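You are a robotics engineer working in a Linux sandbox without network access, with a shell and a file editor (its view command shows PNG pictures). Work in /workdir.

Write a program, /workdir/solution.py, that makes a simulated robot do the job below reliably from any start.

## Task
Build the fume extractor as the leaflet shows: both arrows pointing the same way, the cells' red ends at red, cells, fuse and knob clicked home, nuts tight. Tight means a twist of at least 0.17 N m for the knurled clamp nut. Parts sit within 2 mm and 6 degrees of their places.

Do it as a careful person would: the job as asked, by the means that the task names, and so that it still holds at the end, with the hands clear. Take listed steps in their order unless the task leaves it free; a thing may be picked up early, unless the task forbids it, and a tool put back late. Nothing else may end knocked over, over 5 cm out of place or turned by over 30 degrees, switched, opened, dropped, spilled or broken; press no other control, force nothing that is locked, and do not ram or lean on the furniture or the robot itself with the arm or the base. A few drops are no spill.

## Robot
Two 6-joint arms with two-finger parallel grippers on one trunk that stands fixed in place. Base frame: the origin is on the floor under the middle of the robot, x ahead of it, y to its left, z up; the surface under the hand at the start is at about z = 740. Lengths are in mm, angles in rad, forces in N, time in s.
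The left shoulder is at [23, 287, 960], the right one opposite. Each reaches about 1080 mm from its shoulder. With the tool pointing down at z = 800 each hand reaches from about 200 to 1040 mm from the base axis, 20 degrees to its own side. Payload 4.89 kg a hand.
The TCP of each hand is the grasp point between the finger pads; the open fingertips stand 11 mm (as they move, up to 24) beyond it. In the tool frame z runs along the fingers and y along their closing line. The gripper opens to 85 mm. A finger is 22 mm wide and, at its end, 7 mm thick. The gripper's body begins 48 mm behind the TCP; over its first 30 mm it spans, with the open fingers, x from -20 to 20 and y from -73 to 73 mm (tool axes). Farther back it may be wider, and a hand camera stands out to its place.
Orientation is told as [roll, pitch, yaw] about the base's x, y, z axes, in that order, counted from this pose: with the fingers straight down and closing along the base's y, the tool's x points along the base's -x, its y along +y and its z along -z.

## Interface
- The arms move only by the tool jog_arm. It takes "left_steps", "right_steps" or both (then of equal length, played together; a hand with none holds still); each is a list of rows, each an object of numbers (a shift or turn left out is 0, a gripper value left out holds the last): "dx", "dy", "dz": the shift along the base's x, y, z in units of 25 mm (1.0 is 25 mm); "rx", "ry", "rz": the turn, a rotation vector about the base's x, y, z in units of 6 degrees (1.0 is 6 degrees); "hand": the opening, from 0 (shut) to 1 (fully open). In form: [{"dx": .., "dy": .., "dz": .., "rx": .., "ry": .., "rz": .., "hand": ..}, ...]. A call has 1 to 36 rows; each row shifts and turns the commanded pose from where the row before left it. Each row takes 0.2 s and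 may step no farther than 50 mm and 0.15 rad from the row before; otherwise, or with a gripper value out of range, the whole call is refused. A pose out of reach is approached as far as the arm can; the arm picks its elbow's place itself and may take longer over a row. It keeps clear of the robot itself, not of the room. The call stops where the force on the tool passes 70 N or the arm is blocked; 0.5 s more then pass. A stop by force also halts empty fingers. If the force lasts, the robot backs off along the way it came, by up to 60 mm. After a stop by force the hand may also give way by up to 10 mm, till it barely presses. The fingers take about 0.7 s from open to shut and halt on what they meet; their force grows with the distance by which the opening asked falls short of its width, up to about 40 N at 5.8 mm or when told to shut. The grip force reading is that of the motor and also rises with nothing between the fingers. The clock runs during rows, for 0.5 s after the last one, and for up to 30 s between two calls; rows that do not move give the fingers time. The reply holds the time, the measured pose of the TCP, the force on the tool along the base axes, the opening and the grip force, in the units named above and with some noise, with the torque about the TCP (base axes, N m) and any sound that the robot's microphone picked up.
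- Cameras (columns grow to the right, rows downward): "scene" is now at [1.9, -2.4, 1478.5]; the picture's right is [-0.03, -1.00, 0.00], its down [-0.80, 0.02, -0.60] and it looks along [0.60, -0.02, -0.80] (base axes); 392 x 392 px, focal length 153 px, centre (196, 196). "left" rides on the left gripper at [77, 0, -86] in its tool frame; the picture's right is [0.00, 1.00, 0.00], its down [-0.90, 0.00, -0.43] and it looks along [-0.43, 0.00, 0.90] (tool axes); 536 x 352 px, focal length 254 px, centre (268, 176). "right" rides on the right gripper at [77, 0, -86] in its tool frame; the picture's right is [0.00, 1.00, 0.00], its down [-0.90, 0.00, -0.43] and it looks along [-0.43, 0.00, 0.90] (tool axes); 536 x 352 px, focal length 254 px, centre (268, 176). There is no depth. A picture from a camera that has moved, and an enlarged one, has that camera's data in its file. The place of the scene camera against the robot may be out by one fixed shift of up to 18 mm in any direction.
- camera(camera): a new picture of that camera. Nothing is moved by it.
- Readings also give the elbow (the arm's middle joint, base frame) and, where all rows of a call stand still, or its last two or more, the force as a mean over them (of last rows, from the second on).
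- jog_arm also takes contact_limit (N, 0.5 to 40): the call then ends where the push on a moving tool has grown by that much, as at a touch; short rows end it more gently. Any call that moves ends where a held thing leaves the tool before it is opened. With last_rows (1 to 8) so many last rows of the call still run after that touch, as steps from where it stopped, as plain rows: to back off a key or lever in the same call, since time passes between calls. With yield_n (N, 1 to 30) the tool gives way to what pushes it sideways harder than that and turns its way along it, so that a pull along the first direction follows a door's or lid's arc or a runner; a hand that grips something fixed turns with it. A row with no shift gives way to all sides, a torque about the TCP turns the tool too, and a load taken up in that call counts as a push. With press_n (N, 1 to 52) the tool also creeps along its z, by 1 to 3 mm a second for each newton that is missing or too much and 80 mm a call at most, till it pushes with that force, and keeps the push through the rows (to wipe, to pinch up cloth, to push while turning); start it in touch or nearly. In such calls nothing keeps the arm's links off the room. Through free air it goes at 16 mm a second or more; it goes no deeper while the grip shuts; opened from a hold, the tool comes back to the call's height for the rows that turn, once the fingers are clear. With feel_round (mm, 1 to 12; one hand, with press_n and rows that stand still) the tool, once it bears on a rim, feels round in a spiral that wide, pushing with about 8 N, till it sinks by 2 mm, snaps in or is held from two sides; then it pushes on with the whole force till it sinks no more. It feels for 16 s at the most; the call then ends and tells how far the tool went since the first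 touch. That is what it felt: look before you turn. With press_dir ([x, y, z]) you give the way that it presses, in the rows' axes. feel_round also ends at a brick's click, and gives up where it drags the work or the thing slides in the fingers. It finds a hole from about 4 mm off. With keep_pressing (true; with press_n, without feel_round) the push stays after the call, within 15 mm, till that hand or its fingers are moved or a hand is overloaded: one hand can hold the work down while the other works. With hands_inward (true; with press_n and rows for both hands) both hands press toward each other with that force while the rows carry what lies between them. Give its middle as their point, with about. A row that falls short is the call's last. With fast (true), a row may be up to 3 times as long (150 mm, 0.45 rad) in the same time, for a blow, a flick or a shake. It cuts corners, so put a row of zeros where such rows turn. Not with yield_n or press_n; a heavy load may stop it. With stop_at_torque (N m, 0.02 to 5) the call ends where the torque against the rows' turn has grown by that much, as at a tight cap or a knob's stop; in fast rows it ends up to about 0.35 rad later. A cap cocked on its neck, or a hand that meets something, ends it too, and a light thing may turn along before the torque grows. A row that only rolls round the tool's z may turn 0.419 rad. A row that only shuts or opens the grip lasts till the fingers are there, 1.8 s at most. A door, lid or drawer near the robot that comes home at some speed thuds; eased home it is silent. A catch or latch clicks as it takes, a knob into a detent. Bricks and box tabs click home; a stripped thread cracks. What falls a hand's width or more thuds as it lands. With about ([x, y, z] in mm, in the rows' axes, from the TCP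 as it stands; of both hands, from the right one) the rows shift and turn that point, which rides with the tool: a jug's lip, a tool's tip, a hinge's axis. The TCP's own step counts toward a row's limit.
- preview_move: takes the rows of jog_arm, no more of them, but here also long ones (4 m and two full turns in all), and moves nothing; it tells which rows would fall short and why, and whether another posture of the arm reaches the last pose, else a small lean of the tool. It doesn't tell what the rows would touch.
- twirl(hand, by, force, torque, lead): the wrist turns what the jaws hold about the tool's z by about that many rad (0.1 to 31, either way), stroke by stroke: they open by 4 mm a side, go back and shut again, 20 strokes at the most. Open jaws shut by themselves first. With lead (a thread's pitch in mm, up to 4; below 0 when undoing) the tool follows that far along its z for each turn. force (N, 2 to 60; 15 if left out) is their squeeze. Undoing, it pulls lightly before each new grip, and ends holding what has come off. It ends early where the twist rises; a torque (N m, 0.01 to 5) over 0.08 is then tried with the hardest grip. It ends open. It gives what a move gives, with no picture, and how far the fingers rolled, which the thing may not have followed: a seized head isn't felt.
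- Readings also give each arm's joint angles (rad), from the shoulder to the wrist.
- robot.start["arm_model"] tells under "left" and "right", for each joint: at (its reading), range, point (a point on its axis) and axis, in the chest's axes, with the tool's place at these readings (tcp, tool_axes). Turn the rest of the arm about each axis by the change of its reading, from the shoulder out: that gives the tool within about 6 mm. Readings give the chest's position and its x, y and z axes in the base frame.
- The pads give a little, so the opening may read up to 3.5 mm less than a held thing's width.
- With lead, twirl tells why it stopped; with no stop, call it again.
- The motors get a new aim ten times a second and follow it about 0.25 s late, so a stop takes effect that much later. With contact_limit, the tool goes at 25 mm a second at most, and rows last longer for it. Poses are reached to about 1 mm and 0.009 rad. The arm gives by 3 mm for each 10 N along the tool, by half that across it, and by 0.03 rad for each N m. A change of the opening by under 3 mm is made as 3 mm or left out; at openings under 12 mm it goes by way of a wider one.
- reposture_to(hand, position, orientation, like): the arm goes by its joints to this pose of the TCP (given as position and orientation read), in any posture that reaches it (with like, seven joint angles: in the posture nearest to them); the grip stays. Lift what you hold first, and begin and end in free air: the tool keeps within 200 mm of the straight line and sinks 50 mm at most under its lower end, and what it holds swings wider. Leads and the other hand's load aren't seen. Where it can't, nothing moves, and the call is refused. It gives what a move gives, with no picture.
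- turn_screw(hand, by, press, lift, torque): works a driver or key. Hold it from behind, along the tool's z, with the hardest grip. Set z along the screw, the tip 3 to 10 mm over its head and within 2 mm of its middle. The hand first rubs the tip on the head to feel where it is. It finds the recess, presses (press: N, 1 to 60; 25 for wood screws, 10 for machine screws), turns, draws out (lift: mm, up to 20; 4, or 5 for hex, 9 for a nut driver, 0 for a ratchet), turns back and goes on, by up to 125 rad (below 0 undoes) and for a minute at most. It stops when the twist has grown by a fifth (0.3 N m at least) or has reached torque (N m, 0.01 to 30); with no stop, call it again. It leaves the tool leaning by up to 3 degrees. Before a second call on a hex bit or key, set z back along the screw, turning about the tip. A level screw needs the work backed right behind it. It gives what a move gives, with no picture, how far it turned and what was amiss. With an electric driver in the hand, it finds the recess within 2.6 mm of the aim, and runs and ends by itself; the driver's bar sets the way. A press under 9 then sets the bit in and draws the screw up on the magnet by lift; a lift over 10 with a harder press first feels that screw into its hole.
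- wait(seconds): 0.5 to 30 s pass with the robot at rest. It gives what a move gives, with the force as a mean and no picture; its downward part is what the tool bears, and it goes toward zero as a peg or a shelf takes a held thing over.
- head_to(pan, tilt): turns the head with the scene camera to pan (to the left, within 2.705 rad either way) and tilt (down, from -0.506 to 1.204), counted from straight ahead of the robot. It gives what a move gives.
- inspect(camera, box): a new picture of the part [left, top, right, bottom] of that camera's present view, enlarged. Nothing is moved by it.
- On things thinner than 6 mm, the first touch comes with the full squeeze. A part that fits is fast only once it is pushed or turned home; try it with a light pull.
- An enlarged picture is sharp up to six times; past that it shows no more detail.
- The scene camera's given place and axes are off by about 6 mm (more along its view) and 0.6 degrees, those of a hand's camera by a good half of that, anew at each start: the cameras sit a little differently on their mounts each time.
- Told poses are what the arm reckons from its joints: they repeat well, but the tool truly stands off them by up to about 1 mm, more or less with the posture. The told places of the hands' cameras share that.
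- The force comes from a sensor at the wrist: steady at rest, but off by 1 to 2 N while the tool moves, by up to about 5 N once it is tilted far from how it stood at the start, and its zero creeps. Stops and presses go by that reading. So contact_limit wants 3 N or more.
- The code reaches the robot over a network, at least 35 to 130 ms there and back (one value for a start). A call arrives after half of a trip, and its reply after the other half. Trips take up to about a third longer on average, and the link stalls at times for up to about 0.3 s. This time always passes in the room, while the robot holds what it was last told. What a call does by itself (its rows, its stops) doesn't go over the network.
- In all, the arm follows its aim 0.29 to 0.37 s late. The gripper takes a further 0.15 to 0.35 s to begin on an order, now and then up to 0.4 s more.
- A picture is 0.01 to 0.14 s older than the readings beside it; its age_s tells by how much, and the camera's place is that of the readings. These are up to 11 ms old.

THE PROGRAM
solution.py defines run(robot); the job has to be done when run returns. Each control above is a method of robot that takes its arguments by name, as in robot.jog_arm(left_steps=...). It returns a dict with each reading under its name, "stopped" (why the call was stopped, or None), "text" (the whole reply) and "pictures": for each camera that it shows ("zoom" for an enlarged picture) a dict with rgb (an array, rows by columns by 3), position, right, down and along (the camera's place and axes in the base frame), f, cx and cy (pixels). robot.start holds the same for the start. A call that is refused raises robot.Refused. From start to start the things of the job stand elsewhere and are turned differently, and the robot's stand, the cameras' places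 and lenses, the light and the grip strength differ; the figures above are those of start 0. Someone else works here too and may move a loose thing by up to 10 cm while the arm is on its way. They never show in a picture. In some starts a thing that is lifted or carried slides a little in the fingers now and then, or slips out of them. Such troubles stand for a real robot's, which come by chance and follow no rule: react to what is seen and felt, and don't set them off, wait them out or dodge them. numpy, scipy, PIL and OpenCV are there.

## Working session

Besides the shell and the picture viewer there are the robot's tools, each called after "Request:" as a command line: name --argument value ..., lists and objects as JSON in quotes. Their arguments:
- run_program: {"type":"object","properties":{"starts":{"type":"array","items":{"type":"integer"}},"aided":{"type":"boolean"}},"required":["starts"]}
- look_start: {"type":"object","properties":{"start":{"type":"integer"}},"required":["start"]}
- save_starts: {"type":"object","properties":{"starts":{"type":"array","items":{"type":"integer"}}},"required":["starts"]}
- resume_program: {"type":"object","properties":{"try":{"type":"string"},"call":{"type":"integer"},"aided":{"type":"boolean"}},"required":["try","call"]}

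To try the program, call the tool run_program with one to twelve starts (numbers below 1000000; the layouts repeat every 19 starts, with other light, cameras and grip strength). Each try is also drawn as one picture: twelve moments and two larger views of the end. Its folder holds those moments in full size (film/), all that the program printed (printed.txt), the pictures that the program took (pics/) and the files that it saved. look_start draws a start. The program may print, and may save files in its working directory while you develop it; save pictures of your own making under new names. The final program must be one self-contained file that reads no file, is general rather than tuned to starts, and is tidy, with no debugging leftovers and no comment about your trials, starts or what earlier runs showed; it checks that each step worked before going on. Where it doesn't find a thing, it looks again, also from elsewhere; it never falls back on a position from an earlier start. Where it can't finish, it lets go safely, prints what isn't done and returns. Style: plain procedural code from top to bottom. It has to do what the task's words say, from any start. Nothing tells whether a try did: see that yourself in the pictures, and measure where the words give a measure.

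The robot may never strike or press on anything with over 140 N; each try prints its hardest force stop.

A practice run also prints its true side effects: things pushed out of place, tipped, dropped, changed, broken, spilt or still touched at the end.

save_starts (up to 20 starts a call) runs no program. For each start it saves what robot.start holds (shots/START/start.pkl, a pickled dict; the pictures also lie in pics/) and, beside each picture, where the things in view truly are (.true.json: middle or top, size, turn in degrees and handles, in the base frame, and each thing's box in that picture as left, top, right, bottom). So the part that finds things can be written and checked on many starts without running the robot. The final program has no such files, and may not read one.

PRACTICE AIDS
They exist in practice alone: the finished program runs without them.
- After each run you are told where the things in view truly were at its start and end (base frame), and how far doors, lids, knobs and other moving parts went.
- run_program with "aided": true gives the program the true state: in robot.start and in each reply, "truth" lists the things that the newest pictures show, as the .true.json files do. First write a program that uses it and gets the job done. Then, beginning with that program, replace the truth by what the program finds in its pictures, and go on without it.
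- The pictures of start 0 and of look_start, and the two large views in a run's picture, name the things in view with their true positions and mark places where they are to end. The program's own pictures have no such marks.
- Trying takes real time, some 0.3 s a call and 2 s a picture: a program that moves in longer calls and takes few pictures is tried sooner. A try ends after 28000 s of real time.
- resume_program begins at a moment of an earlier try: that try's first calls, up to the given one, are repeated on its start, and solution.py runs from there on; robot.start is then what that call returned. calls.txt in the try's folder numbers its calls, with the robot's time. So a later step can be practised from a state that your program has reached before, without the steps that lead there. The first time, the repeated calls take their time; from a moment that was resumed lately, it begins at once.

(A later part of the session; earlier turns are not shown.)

```bash
cd /workdir; cat src/d_arm.py src/e_room.py
```

```text
# ---------------------------------------------------------------- the arms

SIDE, OTHER = {"left": 1, "right": -1}, {"left": "right", "right": "left"}
DOWN = frame(R=np.diag([-1.0, 1.0, -1.0]))
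STILL = {"dx": 0.0}
UPPER_ARM, FOREARM, WRIST_OFFSET, WRIST, HAND = 425.0, 392.0, 134.0, 100.0, 242.0


def call(name, **arguments):
    reply = getattr(S.robot, name)(**arguments)
    if "left_position" in reply:
        S.now = reply
    S.clicks += any(line.startswith("heard") and ("snap" in line or "click" in line) for line in reply["text"].splitlines())
    return reply


def reading(hand, name):
    return np.array(S.now[hand + "_" + name], float)


def tool(hand):
    """The tool's pose, counted the way that its camera's place is."""
    R = Rotation.from_euler("xyz", reading(hand, "orientation")).as_matrix()
    return frame(reading(hand, "position") + S.offset[hand], R) @ DOWN


def opening(hand):
    return int(round(float(reading(hand, "opening"))))


def jaws(hand):
    """How far apart the pads' faces are."""
    return round(S.held.width) if S.held is not None and S.held.hand == hand else max(0, opening(hand))


def held_pose():
    return tool(S.held.hand) @ inv(S.held.G)


def posture(hand, T):
    """How the arm stands, elbow up, with its tool at T: its angles, its links, and whether it gets there."""
    side, z = SIDE[hand], T[:3, 2]
    shoulder = np.add(S.robot.start["arm_model"][hand]["point"][0], S.robot.start["chest position"])
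    wrist = T[:3, 3] - HAND * z
    out = wrist - shoulder
    radius = max(np.hypot(out[0], out[1]), WRIST_OFFSET)
    heading = np.arctan2(out[1], out[0]) + side * np.arcsin(WRIST_OFFSET / radius)
    ahead, across = np.array([[np.cos(heading), np.sin(heading), 0], [-np.sin(heading), np.cos(heading), 0]])
    link = unit(np.cross(z, across))
    inner = wrist - WRIST * link
    end = inner + side * WRIST_OFFSET * across
    span = np.linalg.norm(end - shoulder)
    bend = np.arccos(np.clip((UPPER_ARM ** 2 + span ** 2 - FOREARM ** 2) / (2 * UPPER_ARM * span), -1, 1))
    rise = np.arctan2((end - shoulder)[2], (end - shoulder) @ ahead) + bend
    elbow = shoulder + UPPER_ARM * (np.cos(rise) * ahead + np.sin(rise) * Z)
    angles = np.array([heading, -np.arctan2(link[2], link @ ahead), np.arcsin(np.clip(z @ across, -1, 1)),
                       np.arctan2(np.cross(link, T[:3, 0]) @ z, -link @ T[:3, 0])])
    links = [(elbow, end), (end + side * 20 * across, inner), (inner - 20 * link, wrist), (wrist - 20 * z, wrist + 70 * z)]
    good = 240 < span < UPPER_ARM + FOREARM - 8 and radius > 260 and abs(angles[2]) < 1.25 and abs(angles[3]) < 2.88
    return SimpleNamespace(angles=angles, links=links, span=span, good=good)


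def between(hand, A, B, stride):
    """Poses from A to B on a straight line, the wrist turning the way that its joints allow."""
    a, b = posture(hand, A).angles, posture(hand, B).angles
    shares = np.linspace(0, 1, 9)

    def pose(share):
        angles = a + share * (b - a)
        R = Rotation.from_euler("ZYX", angles[:3]) * Rotation.from_rotvec(Z * angles[3])
        return frame(A[:3, 3] + share * (B - A)[:3, 3], R.as_matrix()) @ DOWN

    swing = 8 * max(np.linalg.norm(difference(inv(pose(s)) @ pose(t))[3:]) for s, t in zip(shares, shares[1:]))
    count = int(np.ceil(max(1, np.linalg.norm((B - A)[:3, 3]) / stride, swing / 0.14)))
    return [pose((k + 1) / count) for k in range(count)]


def row(A, B):
    turned = Rotation.from_matrix(B[:3, :3] @ A[:3, :3].T).as_rotvec(degrees=True)
    return dict(zip(("dx", "dy", "dz", "rx", "ry", "rz"), np.r_[(B - A)[:3, 3] / 25, turned / 6].tolist()))


def move(hand, *goals, stride=45.0, width=None, rest=0, **options):
    """Takes the tool through the goals, with a pause at each corner. Tells whether it was stopped."""
    rows, pose = [], tool(hand)
    for goal in goals:
        poses = [pose] + between(hand, pose, goal, stride)
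        rows += [STILL] * bool(rows) + [row(A, B) for A, B in zip(poses, poses[1:])]
        pose = goal
    rows += [STILL] * rest
    if width is not None:
        rows[0] = dict(rows[0], hand=float(width / FULL_OPENING))
    return any(call("jog_arm", **{hand + "_steps": rows[first:first + 36]}, **options)["stopped"]
               for first in range(0, len(rows), 36))


def set_grip(hand, width):
    call("jog_arm", **{hand + "_steps": [{"hand": float(np.clip(width / FULL_OPENING, 0, 1))}]})


def press(hand, forces):
    """Presses straight down with one force after another till something clicks, then eases off. Tells whether it clicked."""
    clicks, rows = S.clicks, {hand + "_steps": [STILL] * 7}
    for force in forces:
        if S.clicks == clicks:
            call("jog_arm", **rows, press_n=force, press_dir=[0, 0, -1])
    call("jog_arm", **rows, press_n=2, press_dir=[0, 0, -1])
    return S.clicks > clicks


# ---------------------------------------------------------------- what is in the way

MAP_CORNER, MAP_SIZE, REACHES = np.array([-480, -700]), (900, 1400), np.array([0, 1, 2, 3, 4, 6, 9])
SHARED, SIDE_WALL, BACK_WALL = 330.0, 735.0, 330.0  # how far from the board's middle an arm may go: across, outward, ahead
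LINK_SKIN = 50 * np.r_[ring(1, 0, sides=10), ring(0.7, -0.7, sides=8), [-Z]]


def things(without=None):
    """The models and poses of all that is known to lie about."""
    return [(HOUSING, S.housing), (FIXTURES, S.board), (LEAFLET, S.board)] + [
        (part.kind.model, part.T) for part in S.parts if part is not without and part.T is not None]


def map_cell(points):
    cell = np.round(np.asarray(points)[..., :2] - S.board[:2, 3] - MAP_CORNER).astype(int)
    return np.clip(cell[..., 0], 0, MAP_SIZE[0] - 1), np.clip(cell[..., 1], 0, MAP_SIZE[1] - 1)


def map_places(x, y):
    return np.stack(np.meshgrid(x, y, indexing="ij"), -1) + S.board[:2, 3] + MAP_CORNER


def table_height():
    return S.board[2, 3] - BOARD


def obstacles(without=None):
    """The height of everything, millimetre by millimetre, and the greatest height within each of the reaches."""
    heights = S.cloth + np.float32(table_height())
    for model, T in things(without):
        for corners, planes in zip(model.corners, model.planes):
            corners, normals = carry(T, corners), planes[:, :3] @ T[:3, :3].T
            x, y = map_cell(corners)
            covered = np.zeros((np.ptp(x) + 1, np.ptp(y) + 1), np.uint8)
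            cv2.fillConvexPoly(covered, cv2.convexHull(np.c_[y - y.min(), x - x.min()].astype(np.int32)), 1)
            up = normals[:, 2] > 0.2
            places = map_places(np.arange(x.min(), x.max() + 1), np.arange(y.min(), y.max() + 1))
            tops = ((normals @ T[:3, 3] - planes[:, 3])[up] - places @ normals[up, :2].T) / normals[up, 2]
            region = heights[x.min():x.max() + 1, y.min():y.max() + 1]
            np.maximum(region, covered * np.minimum(tops.min(2, initial=9999), corners[:, 2].max()), out=region)
    return np.array([cv2.dilate(heights, cv2.getStructuringElement(cv2.MORPH_ELLIPSE, (2 * r + 1,) * 2)) for r in REACHES])


def clearance(room, points):
    """About how near the points come to anything, up to the largest reach; below 0 if they are inside."""
    x, y = map_cell(points)
    above = (points[:, 2] - room[:, x, y]).min(1)
    return min(above[0], REACHES[-1], np.hypot(REACHES[:-1], np.maximum(above[1:], 0)).min())


def arm_clearance(room, hand, T, width):
    """The clearance of the gripper's body and the arm's links; below 0 also where the arm cannot or may not go."""
    arm = posture(hand, T)
    if not arm.good:
        return -1.0
    spine = np.vstack([np.linspace(a, b, 2 + int(np.linalg.norm(b - a) / 30)) for a, b in arm.links])
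    points = np.r_[carry(T, gripper(width).body), (spine[:, None] + LINK_SKIN).reshape(-1, 3)]
    outward = SIDE[hand] * (points[:, 1] - S.board[1, 3])
    if outward.min() < -SHARED or outward.max() > SIDE_WALL or points[:, 0].max() > S.board[0, 3] + BACK_WALL:
        return -1.0
    return clearance(room, points)


def in_free_air(room, hand, T, width, load=np.zeros((0, 3))):
    lower = shift(z=-8) @ T
    return arm_clearance(room, hand, lower, width) > 5 and clearance(room, carry(lower, np.r_[gripper(width).fingers, load])) > 8


def fly(hand, goal, width=None, rest=0):
    """Takes the tool to the goal: straight up as far as needed, across, and straight down. Tells whether it got there."""
    room, start, widest = obstacles(), tool(hand), max(jaws(hand), round(width or 0))
    load = np.zeros((0, 3)) if S.held is None else carry(inv(S.held.G), S.held.kind.crust)
    lowest = min(start[2, 3], goal[2, 3])
    for level in np.arange(lowest, max(lowest + 1, table_height() + 300), 15):
        up, over = (shift(z=max(0, level - T[2, 3])) @ T for T in (start, goal))
        if all(in_free_air(room, hand, T, widest, load) for T in [up] + between(hand, up, over, 20)):
            break
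    if up[2, 3] > start[2, 3] and move(hand, up, stride=30):
        return False
    stopped = move(hand, over, width=width, rest=rest if over[2, 3] == goal[2, 3] else 0)
    if not stopped and over[2, 3] > goal[2, 3]:
        stopped = move(hand, goal, stride=25, rest=rest)
    return not stopped and np.linalg.norm((tool(hand) - goal)[:3, 3]) < 4


def park(hand):
    """Takes the hand aside, to where its camera looks at the housing."""
    fly(hand, aimed(carry(S.board, 70 * Z), 650, -68 * SIDE[hand], 35), FULL_OPENING, rest=2)


def travel(hand, goal, width=None, rest=0):
    """Makes this the working hand, and takes it to the goal."""
    if S.working != hand:
        park(S.working)
        S.working = hand
    return fly(hand, goal, width, rest)


def approach(hand, goal, width=None):
    """Travels to the goal, the last of the way down slowly and ready to stop at a touch."""
    return travel(hand, shift(z=35) @ goal, width) and not move(hand, goal, stride=5, rest=2, contact_limit=10)


# ---------------------------------------------------------------- taking pictures

def view_of(camera, shot):
    rgb = np.asarray(shot["rgb"])
    R = Rotation.from_matrix(np.stack([shot["right"], shot["down"], shot["along"]], 1)).as_matrix()
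    smooth = cv2.GaussianBlur((rgb * S.gain[camera]).astype(np.float32), (0, 0), 0.7)
    blinds = [(gripper(jaws(OTHER[camera])).whole, tool(OTHER[camera]), 1.0), (gripper(jaws(camera)).blind, tool(camera), 1.0)]
    return SimpleNamespace(camera=camera, rgb=rgb, smooth=smooth, told=frame(shot["position"], R), f=shot["f"],
                           middle=np.array([shot["cx"], shot["cy"]]), blinds=blinds, grain=3.0, maps={})


def viewpoint(hand, T):
    """Where a picture would be taken from with the tool at T."""
    shot = S.robot.start["pictures"][hand]
    return SimpleNamespace(camera=hand, rgb=shot["rgb"], told=T @ CAMERA, f=shot["f"], middle=np.array([shot["cx"], shot["cy"]]),
                           blinds=[(gripper(jaws(hand)).blind, T, 1.0)])


def picture(hand, points=None, border=0.0):
    """A new view from a hand's camera, enlarged round the points and a border (mm) if there are any."""
    if points is None:
        shot = call("camera", camera=hand)["pictures"][hand]
    else:
        wide = viewpoint(hand, tool(hand))
        size = np.array(wide.rgb.shape[1::-1])
        pixels = np.clip(project(wide, np.vstack([points + border * step for step in (X, -X, Y, -Y, Z, -Z)])), 0, size)
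        span = size * np.clip((np.ptp(pixels, axis=0) / size).max(), 1 / 6, 1)
        corner = np.clip((pixels.min(0) + pixels.max(0) - span) / 2, 0, size - span)
        shot = call("inspect", camera=hand, box=np.r_[corner, corner + span].tolist())["pictures"]["zoom"]
    R = np.stack([shot["right"], shot["down"], shot["along"]], 1)
    S.offset[hand] = (frame(shot["position"], R) @ inv(CAMERA))[:3, 3] - reading(hand, "position")
    return view_of(hand, shot)


def aimed(point, distance, yaw, tilt=0.0):
    """The tool's pose that puts a point a little above the middle of the picture, clear of the fingers."""
    T = turn(Z, yaw) @ turn(Y, -tilt) @ DOWN
    return frame(point - carry(T @ CAMERA, (0, -0.07 * distance, distance))) @ T


def hand_for(point):
    """The hand on the point's side, or the working one if the point is near the middle."""
    aside = point[1] - S.board[1, 3]
    return S.working if abs(aside) < 100 else "left" if aside > 0 else "right"


def look_at(part):
    """Two close views of the part's place, from well apart directions."""
    point, size = carry(part.T, part.kind.middle), part.kind.size
    hand, room, others, views, used = hand_for(point), obstacles(), things(part), [], []
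    spots = point + 0.3 * size * np.r_[ring(1, 0, sides=6), [Z]]
    for _ in range(2):
        options = []
        for yaw, tilt, distance in itertools.product(range(-150, 151, 30), (0, 15), (150 + size, 210 + size)):
            T = aimed(point, distance, yaw, tilt)
            if all(abs(yaw - other) >= 60 for other in used) and in_free_air(room, hand, T, jaws(hand)):
                shown = len(unhidden(viewpoint(hand, T), spots, np.arange(len(spots)), others))
                swing = abs(abs(yaw - used[-1]) - 90) if used else abs(yaw)
                options.append((swing - 30 * shown + distance - tilt, yaw, T))
        if not options:
            break
        _, yaw, T = min(options, key=lambda option: option[0])
        used.append(yaw)
        travel(hand, T, rest=2)
        views.append(picture(hand, spots, 0.45 * size + 8))
    return views


# ---------------------------------------------------------------- finding the housing and truing the cameras

def biggest_blob(mask):
    count, labels, stats, middles = cv2.connectedComponentsWithStats(mask.astype(np.uint8))
    return middles[1 + stats[1:, cv2.CC_STAT_AREA].argmax()] if count > 1 else None


def pads_seen(hand):
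    """The pose of the hand's own pads in its camera."""
    pads = gripper(opening(hand)).pads
    view = picture(hand, carry(tool(hand), pads.hull), 9)
    view.blinds = []
    rough = match(pads, [("black", *skin(pads.corners[0])), ("black", *skin(pads.corners[1]))], tool(hand), [view], 1.2, (6, 6, 6))[1]
    found = fit(pads, rough, [view], (4, 4, 4, 0.4, 0.4, 0.4), (2, 1.2, 0.7, 0.5))
    return SimpleNamespace(seen=inv(eye_of(view)) @ found.T, told=view.told, support=found.support)


def housing_in(view, step, slack):
    """Fits the housing to the view, from about where it was."""
    others = things()[1:] + ([] if S.held is None else [(S.held.kind.model, held_pose())])
    rough = match(HOUSING, (), S.housing, [view], step, (4, 4, 4), others)[1]
    found = fit(HOUSING, rough, [view], (3, 3, 3, slack, slack, slack), (2.5, 1.5, 1, 0.6), others)
    return SimpleNamespace(T=found.T, seen=inv(eye_of(view)) @ found.T, told=view.told, support=found.support)


def housing_seen(hand, step):
    return housing_in(picture(hand, carry(S.housing, HOUSING.hull), 10), step, 1.0)


def check_housing():
    """Measures the housing anew with the working hand's camera. Tells whether it is still there."""
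    found = housing_seen(S.working, 1.0)
    if found.support > 0.3:
        S.housing = found.T
    return found.support > 0.3


def side_views(points):
    """The waiting hand's view of the points, set right by where it shows the housing."""
    view = picture(OTHER[S.working], np.r_[points, carry(S.housing, HOUSING.hull)], 6)
    found = housing_in(view, 1.5, 0.3)
    view.told = S.housing @ inv(found.T) @ view.told
    return [view] if found.support > 0.25 else []


def true_camera(hand, pads, sightings):
    """Sets the camera's mount so that it sees the pads on the hand, and the housing in one place from everywhere."""
    ray = axes(5 * Z, Y, 5 * Z - CAMERA[:3, 3])

    def errors(x):
        mount, housing = nudge(x[:6]), S.housing @ nudge(x[6:])
        rows = [x[:6] / (5, 5, 5, 0.008, 0.008, 0.008)]
        rows += [difference(inv(ray) @ CAMERA @ mount @ p.seen @ ray) / (0.1, 0.1, 0.6, 0.01, 0.01, 0.01) for p in pads]
        rows += [difference(inv(housing) @ s.told @ mount @ s.seen) / (0.5, 0.5, 0.6, 0.003, 0.003, 0.002) for s in sightings]
        return np.concatenate(rows)

    x = least_squares(errors, np.zeros(12), loss="soft_l1", x_scale=np.tile(np.repeat([1, 0.005], 3), 2)).x
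    MOUNT[hand] = nudge(x[:6])
    S.housing = S.board = S.housing @ nudge(x[6:])
```

```bash
cd /workdir; cat src/f_start.py src/g_plan.py
```

```text
def find_housing():
    """The housing's pose, if a hand's camera shows it from where it is."""
    paint = [("orange", *skin(HOUSING.corners[0])), ("black", *skin(HOUSING.corners[1]))]
    for view in sorted((picture(hand) for hand in SIDE), key=lambda view: -tint(view, "orange").sum()):
        pixel = biggest_blob(cv2.morphologyEx(tint(view, "orange"), cv2.MORPH_OPEN, np.ones((3, 3))))
        if pixel is not None:
            place = on_level(view, pixel, TABLE + 30) - 20 * Z
            rough = [match(HOUSING, paint, frame(place) @ turn(Z, yaw), [view], 5, (9, 9, 2)) for yaw in range(0, 360, 6)]
            T = match(HOUSING, paint, max(rough, key=lambda r: r[0])[1], [view], 2, (3, 3, 4))[1]
            found = fit(HOUSING, T, [view], (5, 5, 5, 0.5, 0.5, 3))
            if found.support > 0.25:
                return found.T
    return None


def wake(robot):
    S.robot, S.now, S.working, S.held, S.parts, S.misses, S.clicks = robot, robot.start, "left", None, [], [], 0
    S.offset = {hand: np.zeros(3) for hand in SIDE}
    S.cloth = np.zeros(MAP_SIZE, np.float32)
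    S.gain = {hand: 190 / np.median(np.reshape(robot.start["pictures"][hand]["rgb"][:200], (-1, 3)), 0) for hand in SIDE}
    MOUNT.update({hand: np.eye(4) for hand in SIDE})


def get_ready():
    """Finds the housing and trues both cameras on it. Tells whether that worked."""
    pads = {hand: [pads_seen(hand)] for hand in SIDE}
    S.housing = S.board = np.eye(4)
    for hand in SIDE:
        true_camera(hand, pads[hand], [])
    found = find_housing()
    for ahead, aside in ((560, 180), (460, 260), (660, 260)):
        if found is None:
            for hand in SIDE:
                move(hand, shift(ahead, SIDE[hand] * aside, TABLE + 380) @ DOWN, rest=2)
            found = find_housing()
    if found is None:
        return False
    S.housing = S.board = found
    for hand in ("right", "left"):
        sightings = []
        for yaw, tilt in ((-90, 0), (-45, 15), (0, 0), (45, 15), (90, 0)):
            goal = aimed(carry(S.housing, 30 * Z), 240, yaw, tilt)
            if in_free_air(obstacles(), hand, goal, 85) and travel(hand, goal, rest=3):
                sightings.append(housing_seen(hand, 2.0))
        sightings = [sighting for sighting in sightings if sighting.support > 0.3]
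        if len(sightings) < 2:
            return False
        pads[hand].append(pads_seen(hand))
        true_camera(hand, [p for p in pads[hand] if p.support > 0.3], sightings)
    return True


# ---------------------------------------------------------------- finding the loose parts

LOOKOUTS = [(-110, 0, 0), (10, 170, -70), (10, -170, 70), (-190, -200, -20), (-190, 200, 20),
            (50, 0, 110), (50, 0, -110), (60, 280, 10), (60, -280, -10), (-260, 0, 90)]


def loose_parts():
    return [part for part in S.parts if not part.built]


def silhouette(view, models, grow=2):
    """Where the view shows these models."""
    mask, eye = np.zeros(view.rgb.shape[:2], np.uint8), inv(eye_of(view))
    for model, T, *_ in models:
        for corners in model.corners:
            corners = carry(T, corners)
            if carry(eye, corners)[:, 2].min() > 5:
                cv2.fillConvexPoly(mask, cv2.convexHull(np.clip(project(view, corners), -9999, 9999).astype(np.int32)), 1)
    return cv2.dilate(mask, np.ones((2 * grow + 1,) * 2)) > 0


def cloth_in(view):
    """Large coloured patches that are no part of the kit."""
    mask = (tint(view, "cloth") > tint(view, "blue")) & ~silhouette(view, things() + view.blinds)
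    width = int(view.f * 22 / (view.told[2, 3] - table_height()))
    seeds = cv2.erode(mask.astype(np.uint8), np.ones((width, width))) > 0
    labels = cv2.connectedComponents(cv2.morphologyEx(mask.astype(np.uint8), cv2.MORPH_OPEN, np.ones((5, 5))))[1]
    return np.isin(labels, labels[seeds]) & (labels > 0)


def map_cloth(views):
    """Notes where cloth lies about, as heaps that rise from their edges."""
    places = map_places(np.arange(0, MAP_SIZE[0], 2), np.arange(0, MAP_SIZE[1], 2))
    points = np.dstack([places, np.full(places.shape[:2], table_height() + 3)])
    yes, no = np.zeros((2, *places.shape[:2]), bool)
    for view in views:
        pixels = project(view, points)
        shown = inside(view, pixels) & (sample(silhouette(view, things()[2:] + view.blinds).astype(np.uint8), pixels) == 0)
        cloth = sample(cloth_in(view).astype(np.uint8), pixels) > 0
        yes, no = yes | shown & cloth, no | shown & ~cloth
    inward = 2 * cv2.distanceTransform((yes & ~no).astype(np.uint8), cv2.DIST_L2, 3)
    S.cloth = cv2.resize(np.minimum(1.3 * inward, 75), MAP_SIZE[::-1])


def surface_under(view, pixel, heights, above):
    """The place on the surface that a thing rests on, whose middle is seen at this pixel so far above it."""
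    origin, ray = sight(view, pixel)
    points = origin + ray * np.arange(60, 1200, 2.0)[:, None]
    ground = heights[map_cell(points)]
    first = np.argmax(points[:, 2] < ground + above)
    return np.r_[points[first, :2], ground[first]]


def taken(point, within):
    """Whether a known part has its middle near the point."""
    return any(np.linalg.norm(carry(part.T, part.kind.middle) - point) < within for part in S.parts if part.T is not None)


def free_berths(kind):
    """The poses that a plate has in those places of the rack which fit it and hold no known part."""
    berths = [S.board @ shift(x, RACK_Y, 30) @ turn(Z, 90) for x, thick in RACK if thick == kind.thick]
    return [T for T in berths if not taken(T[:3, 3], 20)]


def signs_of(kind, view, in_housing):
    """How densely each place of the view shows the part's colour, or for a colourless one its edges, where nothing known is."""
    colour, width = kind.paint[0][0], kind.size * view.f / (view.told[2, 3] - table_height())
    known = things()[2:] + view.blinds
    if not in_housing and colour not in ("purple", "yellow", "green", "blue"):
        known += [(HOUSING, S.housing)]
    free = ~silhouette(view, known) & (cv2.dilate(cloth_in(view).astype(np.uint8), np.ones((5, 5))) == 0)
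    if colour not in ("plain", "pale"):
        return cv2.GaussianBlur(tint(view, colour) * free, (0, 0), 0.25 * width), width
    free &= ~silhouette(view, [(RAISED, S.board)], 3)
    edges = np.array([cv2.GaussianBlur(np.clip(facing, 0, None) * free, (0, 0), 0.35 * width) for facing in edge_maps(view, 1)])
    return 8 * np.minimum(edges[:4], edges[4:]).max(0), width


def likely_places(part, view, in_housing):
    """Places where the view suggests the part, the clearest and the nearest to its last place first."""
    kind, heights, places = part.kind, obstacles()[0], []
    dense, width = signs_of(kind, view, in_housing)
    for v, u in np.argwhere((dense > 0.06) & (dense == cv2.dilate(dense, np.ones((int(0.6 * width),) * 2)))):
        place = surface_under(view, (u + 0.5, v + 0.5), heights, min(kind.size / 4, 15))
        x, y, _ = carry(inv(S.board), place)
        if -410 < x < 220 and abs(y) < 450:
            places.append((dense[v, u] * np.exp(-(np.linalg.norm((place - part.last)[:2]) / 300) ** 2), place))
    return [T[:3, 3] - 30 * Z for T in free_berths(kind)] + [place for _, place in sorted(places, key=lambda p: -p[0])[:4]]


def seek(part, view, in_housing):
    """Tries to recognise the part in enlarged pictures of the likely places."""
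    kind = part.kind
    for place in likely_places(part, view, in_housing):
        spots = place + kind.size / 4 * ring(1, 1, sides=8)
        if len(unhidden(view, spots, np.arange(8), things())) < 4:
            continue
        close = picture(view.camera, spots, 0.5 * kind.size + 8)
        found = recognise(kind, lying_at(kind, place), [close], things(), 6)
        middle = carry(found.T, kind.middle)
        missed = any(other is kind and np.linalg.norm(point - middle) < 10 for other, point in S.misses)
        if found.worth > 0.35 and not missed and not taken(middle, 8):
            part.T, part.last = found.T, middle
            return


def survey(wanted):
    """Looks for all loose parts anew; for those of the wanted kind, from as many places as it takes."""
    views = []
    for part in loose_parts():
        part.T = None
    for count, (x, y, yaw) in enumerate(LOOKOUTS):
        missing = [part for part in loose_parts() if part.T is None and (count < 5 or part.kind is wanted)]
        if not missing and (count >= 3 or S.cloth.any()):
            return
        point = carry(S.board, (x, y, 0))
        hand, goal = hand_for(point), aimed(point, 380, yaw, -10)
        if posture(hand, goal).good and travel(hand, goal, FULL_OPENING, rest=2):
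            views.append(picture(hand))
            for part in missing:
                seek(part, views[-1], count >= 3)
            if count == 2:
                map_cloth(views)
    if any(part.T is None and part.kind is wanted for part in loose_parts()):
        S.misses.clear()


def steadied(kind, T):
    """The pose of a small part, set level if it is so within what can be measured."""
    up = max((side * T[:3, k] for side in (-1, 1) for k in range(3)), key=lambda axis: axis[2])
    if kind.size > 30 or angle(up, Z) > 2.5:
        return T
    return about(carry(T, kind.middle), nudge(np.r_[0, 0, 0, np.cross(up, Z)]), T)


def study(part):
    """Measures the part from close by. Tells whether it is where it was thought to be."""
    kind, middle = part.kind, carry(part.T, part.kind.middle)
    views, others = look_at(part), things(part)
    if views:
        place = np.r_[middle[:2], obstacles(part)[0][map_cell(middle)]]
        found = recognise(kind, [part.T], views, others, 3)
        other = recognise(kind, lying_at(kind, place) + [shift(z=up) @ part.T for up in (12, 24)], views, others, 5)
        found = other if other.worth > found.worth + 0.03 else found
    part.T = None
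    if not views or found.worth < 0.35 or taken(carry(found.T, kind.middle), 8):
        S.misses.append((kind, middle))
        return False
    part.T, part.worth, part.last = steadied(kind, found.T), found.worth, carry(found.T, kind.middle)
    return True


# ---------------------------------------------------------------- choosing how to take a part and set it down

BACK = 14.0  # how far the fingers go in and out along their length


def levelled(kind, T):
    """The pose of a lying round part, rolled so that its x axis is level."""
    if kind.round_about is None or kind is NUT or abs(T[2, :3] @ kind.round_about) > 0.7:
        return T
    return min((T @ turn(kind.round_about, degrees) for degrees in range(180)), key=lambda rolled: abs(rolled[2, 0]))


def variants(kind, T):
    return [T @ same for same in kind.alike]


def best_reach(room, hand, poses, way, shorts):
    """The easiest of the part's poses to have the hand at, with the fingers shut on it and open beside it.
    shorts: how far above that pose the hand may stay."""
    options, best = [], SimpleNamespace(cost=np.inf)
    for P in poses:
        T = P @ way.G
        arm = posture(hand, T) if T[2, 2] < -np.cos(np.radians(63)) else None
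        if arm is not None and arm.good and posture(hand, shift(z=90) @ T).good:
            camera_low = max(0.0, -T[2, 0])
            cost = angle(T[:3, 2], -Z) / 8 + 6 * camera_low + arm.angles[3] ** 2 / 2 + max(0.0, arm.span - 700) / 25
            options.append((cost, P, T))
    for cost, P, T in sorted(options, key=lambda option: option[0]):
        if cost + 2 >= best.cost:
            break
        for short, gap in itertools.product(shorts, (6, 4, 2.5)):
            at, wide = shift(z=short) @ T, max(12, round(way.width + 2 * gap)) if way.width else 0
            total = cost + 2 * short + 6 - gap
            if total + 2 >= best.cost:
                continue
            fingers = np.r_[gripper(round(way.width)).fingers, gripper(wide).fingers]
            if clearance(room, carry(at, fingers)) < 0.2:
                continue
            beside = min(clearance(room, carry(shift(z=3) @ at, fingers)),
                         clearance(room, carry(at @ shift(z=-BACK), gripper(wide).fingers)))
            body = min(arm_clearance(room, hand, pose, wide) for pose in (at, at @ shift(z=-BACK)))
            total += 7 / np.clip(beside, 0.1, 3.5) + max(0.0, 6 - body)
            if beside > 0.5 and body >= 2 and total < best.cost:
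                best = SimpleNamespace(cost=total, P=P, short=short, wide=wide)
    return best


def best_plan(part, goals, shorts, holds):
    """The best hand and hold for bringing the part from where it lies to one of the goals, or None."""
    room, best, least = obstacles(part), None, np.inf
    poses = variants(part.kind, levelled(part.kind, part.T))
    for way, hand in itertools.product(holds, SIDE):
        cost = way.cost + 2 * (S.working != hand) + 6 * sum(way is failed for failed in part.failed)
        if cost < least:
            take = best_reach(room, hand, poses, way, range(way.give + 1))
            cost += take.cost
        if cost < least:
            cost += best_reach(room, hand, goals, way, shorts).cost
        if cost < least:
            best, least = SimpleNamespace(cost=cost, hand=hand, way=way, take=take), cost
    return best


def free_place(near):
    """A roomy place on the table in front of the board."""
    room = cv2.distanceTransform((obstacles()[0] < table_height() + 1).astype(np.uint8), cv2.DIST_L2, 3)
    places = carry(S.board, [(x, y, -BOARD) for x in (-230, -260, -290) for y in range(-150, 151, 25)])
    return max(places, key=lambda place: min(room[map_cell(place)], 90) - 0.05 * np.linalg.norm(place - near))


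def resting_poses(part, up):
    """Poses in which the part can be set down with this axis up."""
    kind = part.kind
    if kind.thick and up is Z:
        return [T for berth in free_berths(kind) for T in variants(kind, berth)]
    rest = upright(up) @ frame(-kind.middle)
    place = frame(free_place(part.last) - Z * carry(rest, kind.model.hull)[:, 2].min())
    yaws = (0,) if up is kind.round_about else range(0, 360, 30)
    return [T for yaw in yaws for T in variants(kind, place @ turn(Z, yaw) @ rest)]


# ---------------------------------------------------------------- taking, holding and letting go

def grips(hand, width):
    return max(1.2, width - 4.5) < reading(hand, "opening") < width + 2.5


def close_in(hand, grasp, way, wide):
    """Brings the open fingers round the part; for a flat part, till they are just clear of the ground."""
    move(hand, grasp @ shift(z=-BACK), stride=10)
    if not way.low:
        return not move(hand, grasp, stride=3, rest=2, contact_limit=6) or np.linalg.norm((tool(hand) - grasp)[:3, 3]) < 2
    growth = fingertip(way.width) - fingertip(wide)
    touch = grasp @ shift(z=growth)
    if move(hand, shift(z=2) @ touch, stride=3, rest=2, contact_limit=8):
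        return False
    move(hand, shift(z=-5) @ touch, stride=0.5, contact_limit=3)
    move(hand, shift(z=0.6) @ tool(hand) @ shift(z=-growth), rest=1)
    return True


def take(part, plan):
    """Picks the part up. Where it has been moved meanwhile, or is missed, the hand comes away empty."""
    hand, way, kind, lifted = plan.hand, plan.way, part.kind, shift(z=plan.take.short)
    if not approach(hand, lifted @ plan.take.P @ way.G @ shift(z=-BACK - 6), plan.take.wide):
        return False
    view = picture(hand, carry(part.T, kind.model.hull), 8)
    level = frame(kind.middle, plan.take.P[:3, :3].T)
    found = settle(kind, plan.take.P, [view], things(part), (1, 1, 0.3, 0.3, 0.3, 1), pivot=level)
    if found.worth < 0.4 * part.worth:
        return False
    if close_in(hand, lifted @ found.T @ way.G, way, plan.take.wide):
        set_grip(hand, 0)
    if not grips(hand, way.width):
        let_go(plan.take.wide)
        return False
    G = inv(found.T) @ tool(hand)
    S.held = SimpleNamespace(kind=kind, hand=hand, width=way.width, G=G @ shift(y=inv(G)[1] @ [*kind.middle, 1]))
    part.T = None
    return not move(hand, shift(z=22) @ tool(hand), stride=6) and grips(hand, way.width)


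def check_hold():
    """Measures in new pictures how the part sits in the fingers. Tells whether it is still there."""
    held, kind, hand = S.held, S.held.kind, S.held.hand
    if not grips(hand, held.width):
        return False
    hull, others = carry(held_pose(), kind.model.hull), things()
    views = [picture(hand, hull, 9)] + side_views(hull)
    pads = tool(hand) @ shift(z=fingertip(held.width) - 5)
    slid = [about(pads[:3, 3], turn(pads[:3, 1], degrees), held_pose()) for degrees in range(-24, 25, 4)]
    rough = max((match(kind.model, kind.paint, T, views, 1.2, (8, 0, 8), others, pads[:3, :3]) for T in slid), key=lambda r: r[0])[1]
    kept, moved = (settle(kind, T, views, others, (1.5, 0.5, 1.5, 0.7, 4, 0.7), pivot=inv(T) @ pads) for T in (held_pose(), rough))
    found = moved if moved.worth > kept.worth + 0.02 else kept
    if found.worth > 0.2:
        held.G = inv(found.T) @ tool(hand)
    return found.worth > 0.2


def let_go(wide):
    S.held = None
    set_grip(S.working, wide)
    move(S.working, tool(S.working) @ shift(z=-BACK), stride=7)


def put_down(part):
    """Sets down whatever is in the fingers, the right way up if the hand can manage that."""
    held, hand = S.held, S.held.hand
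    part.last = tool(hand)[:3, 3]
    if reading(hand, "opening") < 1.2:
        return let_go(30)
    room = obstacles()
    reaches = (best_reach(room, hand, resting_poses(part, up), held, range(0, 12, 2)) for up in part.kind.ups)
    reach = next((reach for reach in reaches if reach.cost < np.inf), None)
    if reach is not None:
        goal, wide = reach.P, reach.wide
    else:
        goal, wide = frame(free_place(part.last) - Z * (carry(held_pose(), held.kind.model.hull) - part.last)[:, 2].min()
                           - part.last) @ held_pose(), min(FULL_OPENING, opening(hand) + 12)
    if approach(hand, shift(z=6) @ goal @ held.G):
        move(hand, shift(z=-14) @ tool(hand), stride=1, contact_limit=3)
    part.last = carry(held_pose(), part.kind.middle)
    part.T = held_pose() if reading(hand, "opening") > 1.2 else None
    let_go(wide)


def turn_over(part):
    """Moves a part that cannot be built in from where it lies. Tells whether it found a way."""
    for up in part.kind.ups:
        plan = best_plan(part, resting_poses(part, up), range(3), part.kind.holds)
        if plan is not None:
            if not take(part, plan):
                part.failed.append(plan.way)
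            if S.held is not None:
                put_down(part)
            return True
    return False
```

```bash
cd /workdir; cat src/h_jobs.py; cat off.py dv.py mont.py; ls; ls runs | tail -30; ls shots
```

```text
# ---------------------------------------------------------------- building a part in

def step(name, kind, seat, entry, rest=0.0, shorts=(0,), force=0):
    """seat: the part's place in the housing's axes. entry: how high above it the part first meets its guides.
    rest: how high it sits before it is fastened. shorts: how far above the seat it may be let go. force: what clicks it home."""
    return SimpleNamespace(name=name, kind=kind, seat=seat, entry=entry, rest=rest, shorts=shorts, force=force)


def slot_step(name, kind, slot):
    return step(name, kind, shift(DUCT_X, SLOTS[slot][0], 34), 61, shorts=range(0, 30 if kind.thick else 7))


STEPS = [slot_step("fan", FAN, 1), slot_step("dust filter", DUST, 4), slot_step("pleated filter", PLEATED, 3),
         slot_step("carbon filter", CARBON, 2), slot_step("outlet guard", GUARD, 0), slot_step("inlet guard", GUARD, 5),
         step("inner cell", CELL, shift(*HOLDERS[0], 17) @ shift(y=0.7), 15, 7, range(0, 7, 2), 16),
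         step("outer cell", CELL, shift(*HOLDERS[1], 17) @ shift(y=0.7), 15, 7, range(0, 7, 2), 16),
         step("fuse", FUSE, shift(*SOCKET, 25.6), 6.5, 1.2, range(3), 26),
         step("knob", KNOB, shift(*SHAFT, 25.2), 10.1, 1, range(3), 16),
         step("cover", COVER, shift(DUCT_X, 0, 65.3), 8.5),
         step("near nut", NUT, shift(*STUDS[0], 69.3), 5, 3.8), step("far nut", NUT, shift(*STUDS[1], 69.3), 5, 3.8)]
PUSH = hold(np.zeros(3), X, -Z, 0)[0]
TIGHT = 0.24


def height_over(seat):
    middle = S.held.kind.middle
    return carry(inv(S.housing) @ held_pose(), middle)[2] - carry(seat, middle)[2]


def line_up(seat, height):
    """Brings the held part to a height above its seat, and corrects by sight till it stands right over it."""
    hand, hull = S.held.hand, S.held.kind.model.hull
    for _ in range(4):
        goal = S.housing @ shift(z=height) @ seat @ S.held.G
        if move(hand, shift(z=4) @ goal, stride=10) or move(hand, goal, stride=4, rest=3):
            return False
        if not check_housing() or not check_hold():
            return False
        error = carry(inv(S.housing) @ held_pose(), hull) - carry(shift(z=height) @ seat, hull)
        if np.abs(error[:, :2]).max() < 0.4 and np.abs(error[:, 2]).max() < 1.2:
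            break
    return True


def sink(seat, entry, lowest):
    """Lowers the held part into its guides till it meets something or has come down to the lowest height."""
    hand = S.held.hand
    for height, stride, limit in ((entry - 6, 1, 4), (lowest + 5, 4, 8), (lowest, 1, 4)):
        way_down = height_over(seat) - max(height, lowest)
        if way_down > 0.5 and move(hand, shift(z=-way_down) @ tool(hand), stride=stride, contact_limit=limit):
            break
    return height_over(seat)


def coaxial(G):
    """Whether a nut held this way turns about its own axis with the wrist."""
    return angle(G[:3, 2], -Z) < 4 and np.linalg.norm((G @ [0, 0, fingertip(23) - 5, 1])[:2]) < 1.2


def put_in(part, job):
    """Carries the held part to its seat, fastens it if the hold allows, and lets go. Tells whether it got in."""
    held, hand = S.held, S.held.hand
    shorts = [*job.shorts, job.shorts[-1] + 1]
    put = best_reach(obstacles(), hand, variants(job.kind, S.housing @ job.seat), held, shorts)
    if put.cost == np.inf or not travel(hand, shift(z=job.entry + 16) @ put.P @ held.G, rest=2):
        return False
    if not check_housing() or not check_hold() or (job.kind is NUT and not coaxial(held.G)):
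        return False
    near = [P for P in variants(job.kind, S.housing @ job.seat) if np.linalg.norm(difference(inv(P) @ held_pose())[3:]) < 0.6]
    put = best_reach(obstacles(), hand, near, held, shorts)
    if put.cost == np.inf:
        return False
    seat, lowest = inv(S.housing) @ put.P, put.short or -2
    for attempt in range(3):
        if not line_up(seat, job.entry + 3):
            return False
        height = sink(seat, job.entry, lowest)
        if height > job.entry - 3 > job.rest and attempt and grips(hand, held.width):
            call("jog_arm", **{hand + "_steps": [STILL] * 3}, press_n=6, press_dir=[0, 0, -1], feel_round=2)
            press(hand, ())
            height = sink(seat, job.entry, lowest)
        if not grips(hand, held.width):
            return False
        if height < max(job.rest, put.short) + 2.5:
            break
        move(hand, shift(z=job.entry + 7 - height) @ tool(hand), stride=6)
    else:
        return False
    if job.kind is NUT:
        part.fast = screw_down(hand)
    elif job.force and put.short == 0 and angle(tool(hand)[:3, 2], -Z) < 32:
        part.fast = press(hand, (job.force, 26))
    part.T, part.pushes = S.housing @ seat, 0
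    let_go(put.wide if job.kind is not NUT else opening(hand))
    return True


def bring(part, job):
    """Takes the part and builds it in, or else leaves it lying better. Tells whether there was any way to take it."""
    holds = [way for way in job.kind.holds if job.kind is not NUT or coaxial(way.G)]
    plan = best_plan(part, variants(job.kind, S.housing @ job.seat), job.shorts, holds)
    if plan is None:
        return turn_over(part)
    part.fast = False
    if not (take(part, plan) and put_in(part, job)):
        part.failed.append(plan.way)
        if S.held is not None:
            put_down(part)
    return True


def screw_down(hand):
    """Twirls the nut under the fingers. Tells whether it got tight."""
    for _ in range(2):
        reply = call("twirl", hand=hand, by=24, torque=TIGHT, lead=0.8)
        if reply["stopped"] or reply.get("fingers rolled", 0) < 23:
            return True
    return False


def fasten(part, job):
    """Comes back to a part that sits in its guides: screws a nut down, and pushes any other home with the shut fingers."""
    hand, room = S.working, obstacles(part)
    if job.kind is NUT:
        way, poses = NUT.holds[0], variants(NUT, S.housing @ shift(z=misfit(part, job)[1]) @ job.seat)
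    else:
        top = np.r_[carry(part.T, job.kind.middle)[:2], carry(part.T, job.kind.model.hull)[:, 2].max()]
        way, poses = PUSH, [frame(top, S.housing[:3, :3]) @ spin for spin in spins(Z, 8)]
    reach = best_reach(room, hand, poses, way, range(2))
    if reach.cost == np.inf or not approach(hand, reach.P @ way.G @ shift(z=-BACK if job.kind is NUT else -6), reach.wide):
        return
    if job.kind is NUT:
        part.fast = close_in(hand, reach.P @ way.G, way, reach.wide) and screw_down(hand)
    else:
        move(hand, tool(hand) @ shift(z=12), stride=1, contact_limit=4)
        press(hand, (job.force, 26, 36) if job.force else (8,))
        part.fast = True
    move(hand, tool(hand) @ shift(z=-BACK), stride=7)


def misfit(part, job):
    """How far the part is off its seat: sideways, upward, and in degrees."""
    kind, T = job.kind, inv(S.housing) @ part.T
    offset = carry(T, kind.middle) - carry(job.seat, kind.middle)
    if kind.round_about is not None:
        tilt = angle(T[:3, :3] @ kind.round_about, job.seat[:3, :3] @ kind.round_about)
    else:
        tilt = np.degrees(min(np.linalg.norm(difference(inv(job.seat) @ V)[3:]) for V in variants(kind, T)))
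    return np.hypot(offset[0], offset[1]), offset[2], tilt


def build_in(job):
    """Goes on from whatever it sees till a part sits fast in the seat. Tells whether it does."""
    searches = 0
    for _ in range(16):
        parts = [part for part in loose_parts() if part.kind is job.kind]
        if any(part.T is None for part in parts) and searches < 6:
            searches += 1
            survey(job.kind)
        parts = [part for part in parts if part.T is not None]
        if not parts and searches == 6:
            return False
        part = min(parts, key=lambda part: len(part.failed) + (misfit(part, job)[0] > 5) * 99, default=None)
        if part is None or not study(part):
            continue
        if misfit(part, job)[0] < 10:
            check_housing()
        sideways, up, tilt = misfit(part, job)
        if sideways < 1.7 and up < 1.5 and tilt < 4.5 and (part.fast or not job.rest):
            part.built = True
            return True
        if sideways < 3 and tilt < 15 and up < max(job.rest + 2.5, job.entry - 6) and part.pushes < 3:
            part.pushes += 1
            fasten(part, job)
        elif not bring(part, job):
            return False
    return False


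def run(robot):
    wake(robot)
    if not get_ready():
        print("Not done: nothing is built, for the housing was not found.")
        return
    S.parts = [SimpleNamespace(kind=kind, T=None, last=S.board[:3, 3], worth=0.0, built=False, fast=False, pushes=0, failed=[])
               for kind in (CELL, CELL, CARBON, DUST, COVER, FAN, KNOB, FUSE, NUT, NUT, PLEATED, GUARD, GUARD)]
    left = list(STEPS)
    while left and build_in(left[0]):
        left.pop(0)
    park(S.working)
    print("Not done: " + ", ".join(job.name for job in left) + "." if left else "The fume extractor is built.")
"""offline: load everything and a saved survey"""
import glob, os, time, pickle, json, sys
for _f in sorted(glob.glob('/workdir/src/*.py')): exec(compile(open(_f).read(),_f,'exec'))
np.set_printoptions(suppress=True,precision=2,linewidth=200)
import dv
def load(run):
    m,H,g,views=pickle.load(open(f'/workdir/runs/{run}/survey.pkl','rb')); MOUNT.update(m); dv.MOUNT.update(m)
    S.housing=S.board=H; S.parts=[]; S.held=None; S.cloth=np.zeros(MAP_SIZE,np.float32)
    for v in views: v.blinds=[(gripper(85).whole if m==2.0 else gripper(85).blind,T,m) for _,T,m in v.blinds]
    return views
def truth(k):
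    th={}
    for f in glob.glob(f'/workdir/shots/{k%19}/pics/*.true.json'):
        for t in json.load(open(f))['things']: th[(t['name'],tuple(t['centre']))]=t
    return list(th.values())
KINDS={'fan':FAN,'dust':DUST,'pleated':PLEATED,'carbon':CARBON,'guard':GUARD,'cell':CELL,'fuse':FUSE,'knob':KNOB,'cover':COVER,'nut':NUT}
"""development helpers: load saved pictures as views, draw overlays"""
import json, glob, os, sys, time, pickle
from PIL import Image
for _f in sorted(glob.glob('/workdir/src/[a-c]*.py')): exec(compile(open(_f).read(),_f,'exec'))
np.set_printoptions(suppress=True,precision=2,linewidth=200)
MOUNT={'left':np.eye(4),'right':np.eye(4),'scene':np.eye(4)}
DOWN=frame(R=np.diag([-1.,1.,-1.]))
def gain(k,cam='left'):
    s=np.array(Image.open(f'/workdir/shots/{k}/pics/000_{cam}.png').convert('RGB')); return 190/np.median(s[:200].reshape(-1,3),0)
def lv(p,cam,g=1.0):
    p=p[:-4] if p.endswith('.png') else p
    d=json.load(open(p+'.json')); rgb=np.array(Image.open(p+'.png').convert('RGB'))
    R=Rotation.from_matrix(np.stack([d['right'],d['down'],d['along']],1)).as_matrix()
    sm=cv2.GaussianBlur((rgb*g).astype(np.float32),(0,0),0.7)
    return SimpleNamespace(rgb=rgb,smooth=sm,told=frame(d['position'],R),f=d['f'],middle=np.array([d['cx'],d['cy']]),camera=cam,blinds=[],grain=3.0,name=p,maps={})
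def overlay(view,items,s=2,others=()):
    im=cv2.resize(view.rgb,None,fx=s,fy=s,interpolation=cv2.INTER_CUBIC)
    for k,(m,T) in enumerate(items):
        idx=edges_in_view(m,T,view,others)
        for u in project(view,carry(T,m.points[idx])):
            cv2.circle(im,(int((u[0]*s-0.5)*16),int((u[1]*s-0.5)*16)),14,[(0,255,0),(0,255,255),(255,0,255),(0,0,255)][k%4],-1,cv2.LINE_AA,4)
    return im
def sheet(ims,out,cols=2):
    h=max(i.shape[0] for i in ims); w=max(i.shape[1] for i in ims); rows=(len(ims)+cols-1)//cols
    W=np.zeros((h*rows,w*cols,3),np.uint8)
    for k,i in enumerate(ims): W[(k//cols)*h:(k//cols)*h+i.shape[0],(k%cols)*w:(k%cols)*w+i.shape[1]]=i
    Image.fromarray(W).save(out)
def lv2(p,g=1.0):
    p=p[:-4] if p.endswith('.png') else p
    d=json.load(open(p+'.json')); v=lv(p,d['camera'],g); v.now=d['now']
    v.tools={h:frame(v.now[h+'_position'],Rotation.from_euler('xyz',v.now[h+'_orientation']).as_matrix())@DOWN for h in('left','right')}
    v.blinds=[(gripper(round(v.now[v.camera+'_opening'])).blind,v.tools[v.camera],1.5)]
    return v
import sys
from PIL import Image, ImageDraw
def mont(out,files,cols=3,scale=1):
    ims=[Image.open(f).convert('RGB') for f in files]
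    w=int(max(i.width for i in ims)*scale); h=int(max(i.height for i in ims)*scale)
    rows=(len(ims)+cols-1)//cols
    W=Image.new('RGB',(w*cols,h*rows))
    for k,(im,f) in enumerate(zip(ims,files)):
        if scale!=1: im=im.resize((int(im.width*scale),int(im.height*scale)),Image.LANCZOS)
        d=ImageDraw.Draw(im); d.text((3,3),'/'.join(f.split('/')[-3:])[-45:],fill=(255,255,0))
        W.paste(im,((k%cols)*w,(k//cols)*h))
    W.save(out)
if __name__=='__main__':
    mont(sys.argv[1],sys.argv[4:],int(sys.argv[2]),float(sys.argv[3]))
__pycache__
ba0.py
build.py
cal0L.npy
cal9.pkl
dev.py
devtail.py
dv.py
dv2.py
h0.pkl
hfit.py
lib0.py
lib1.py
lib2.py
mfit.py
mfit2.py
mfit3.py
mfit4.py
mon.txt
mont.py
off.py
pfit.py
pics
runs
shots
solution.py
src
src_old1
start0
t1.py
t10.py
t11.py
t2.py
t3.py
t4.py
t5.py
t6.py
t7.py
t8.py
t9.py
x0.py
x1.py
x2.py
xlib.py
002_start1
003_start0
004_start0
005_start0
006_start0
007_start0
008_start0
009_start0
009_start1
009_start10
009_start6
010_start2
010_start3
010_start4
010_start5
011_start0
011_start1
011_start6
011_start7
012_start0
012_start1
012_start6
012_start7
0
1
10
11
12
13
14
15
16
17
18
2
3
4
5
6
7
8
9
```

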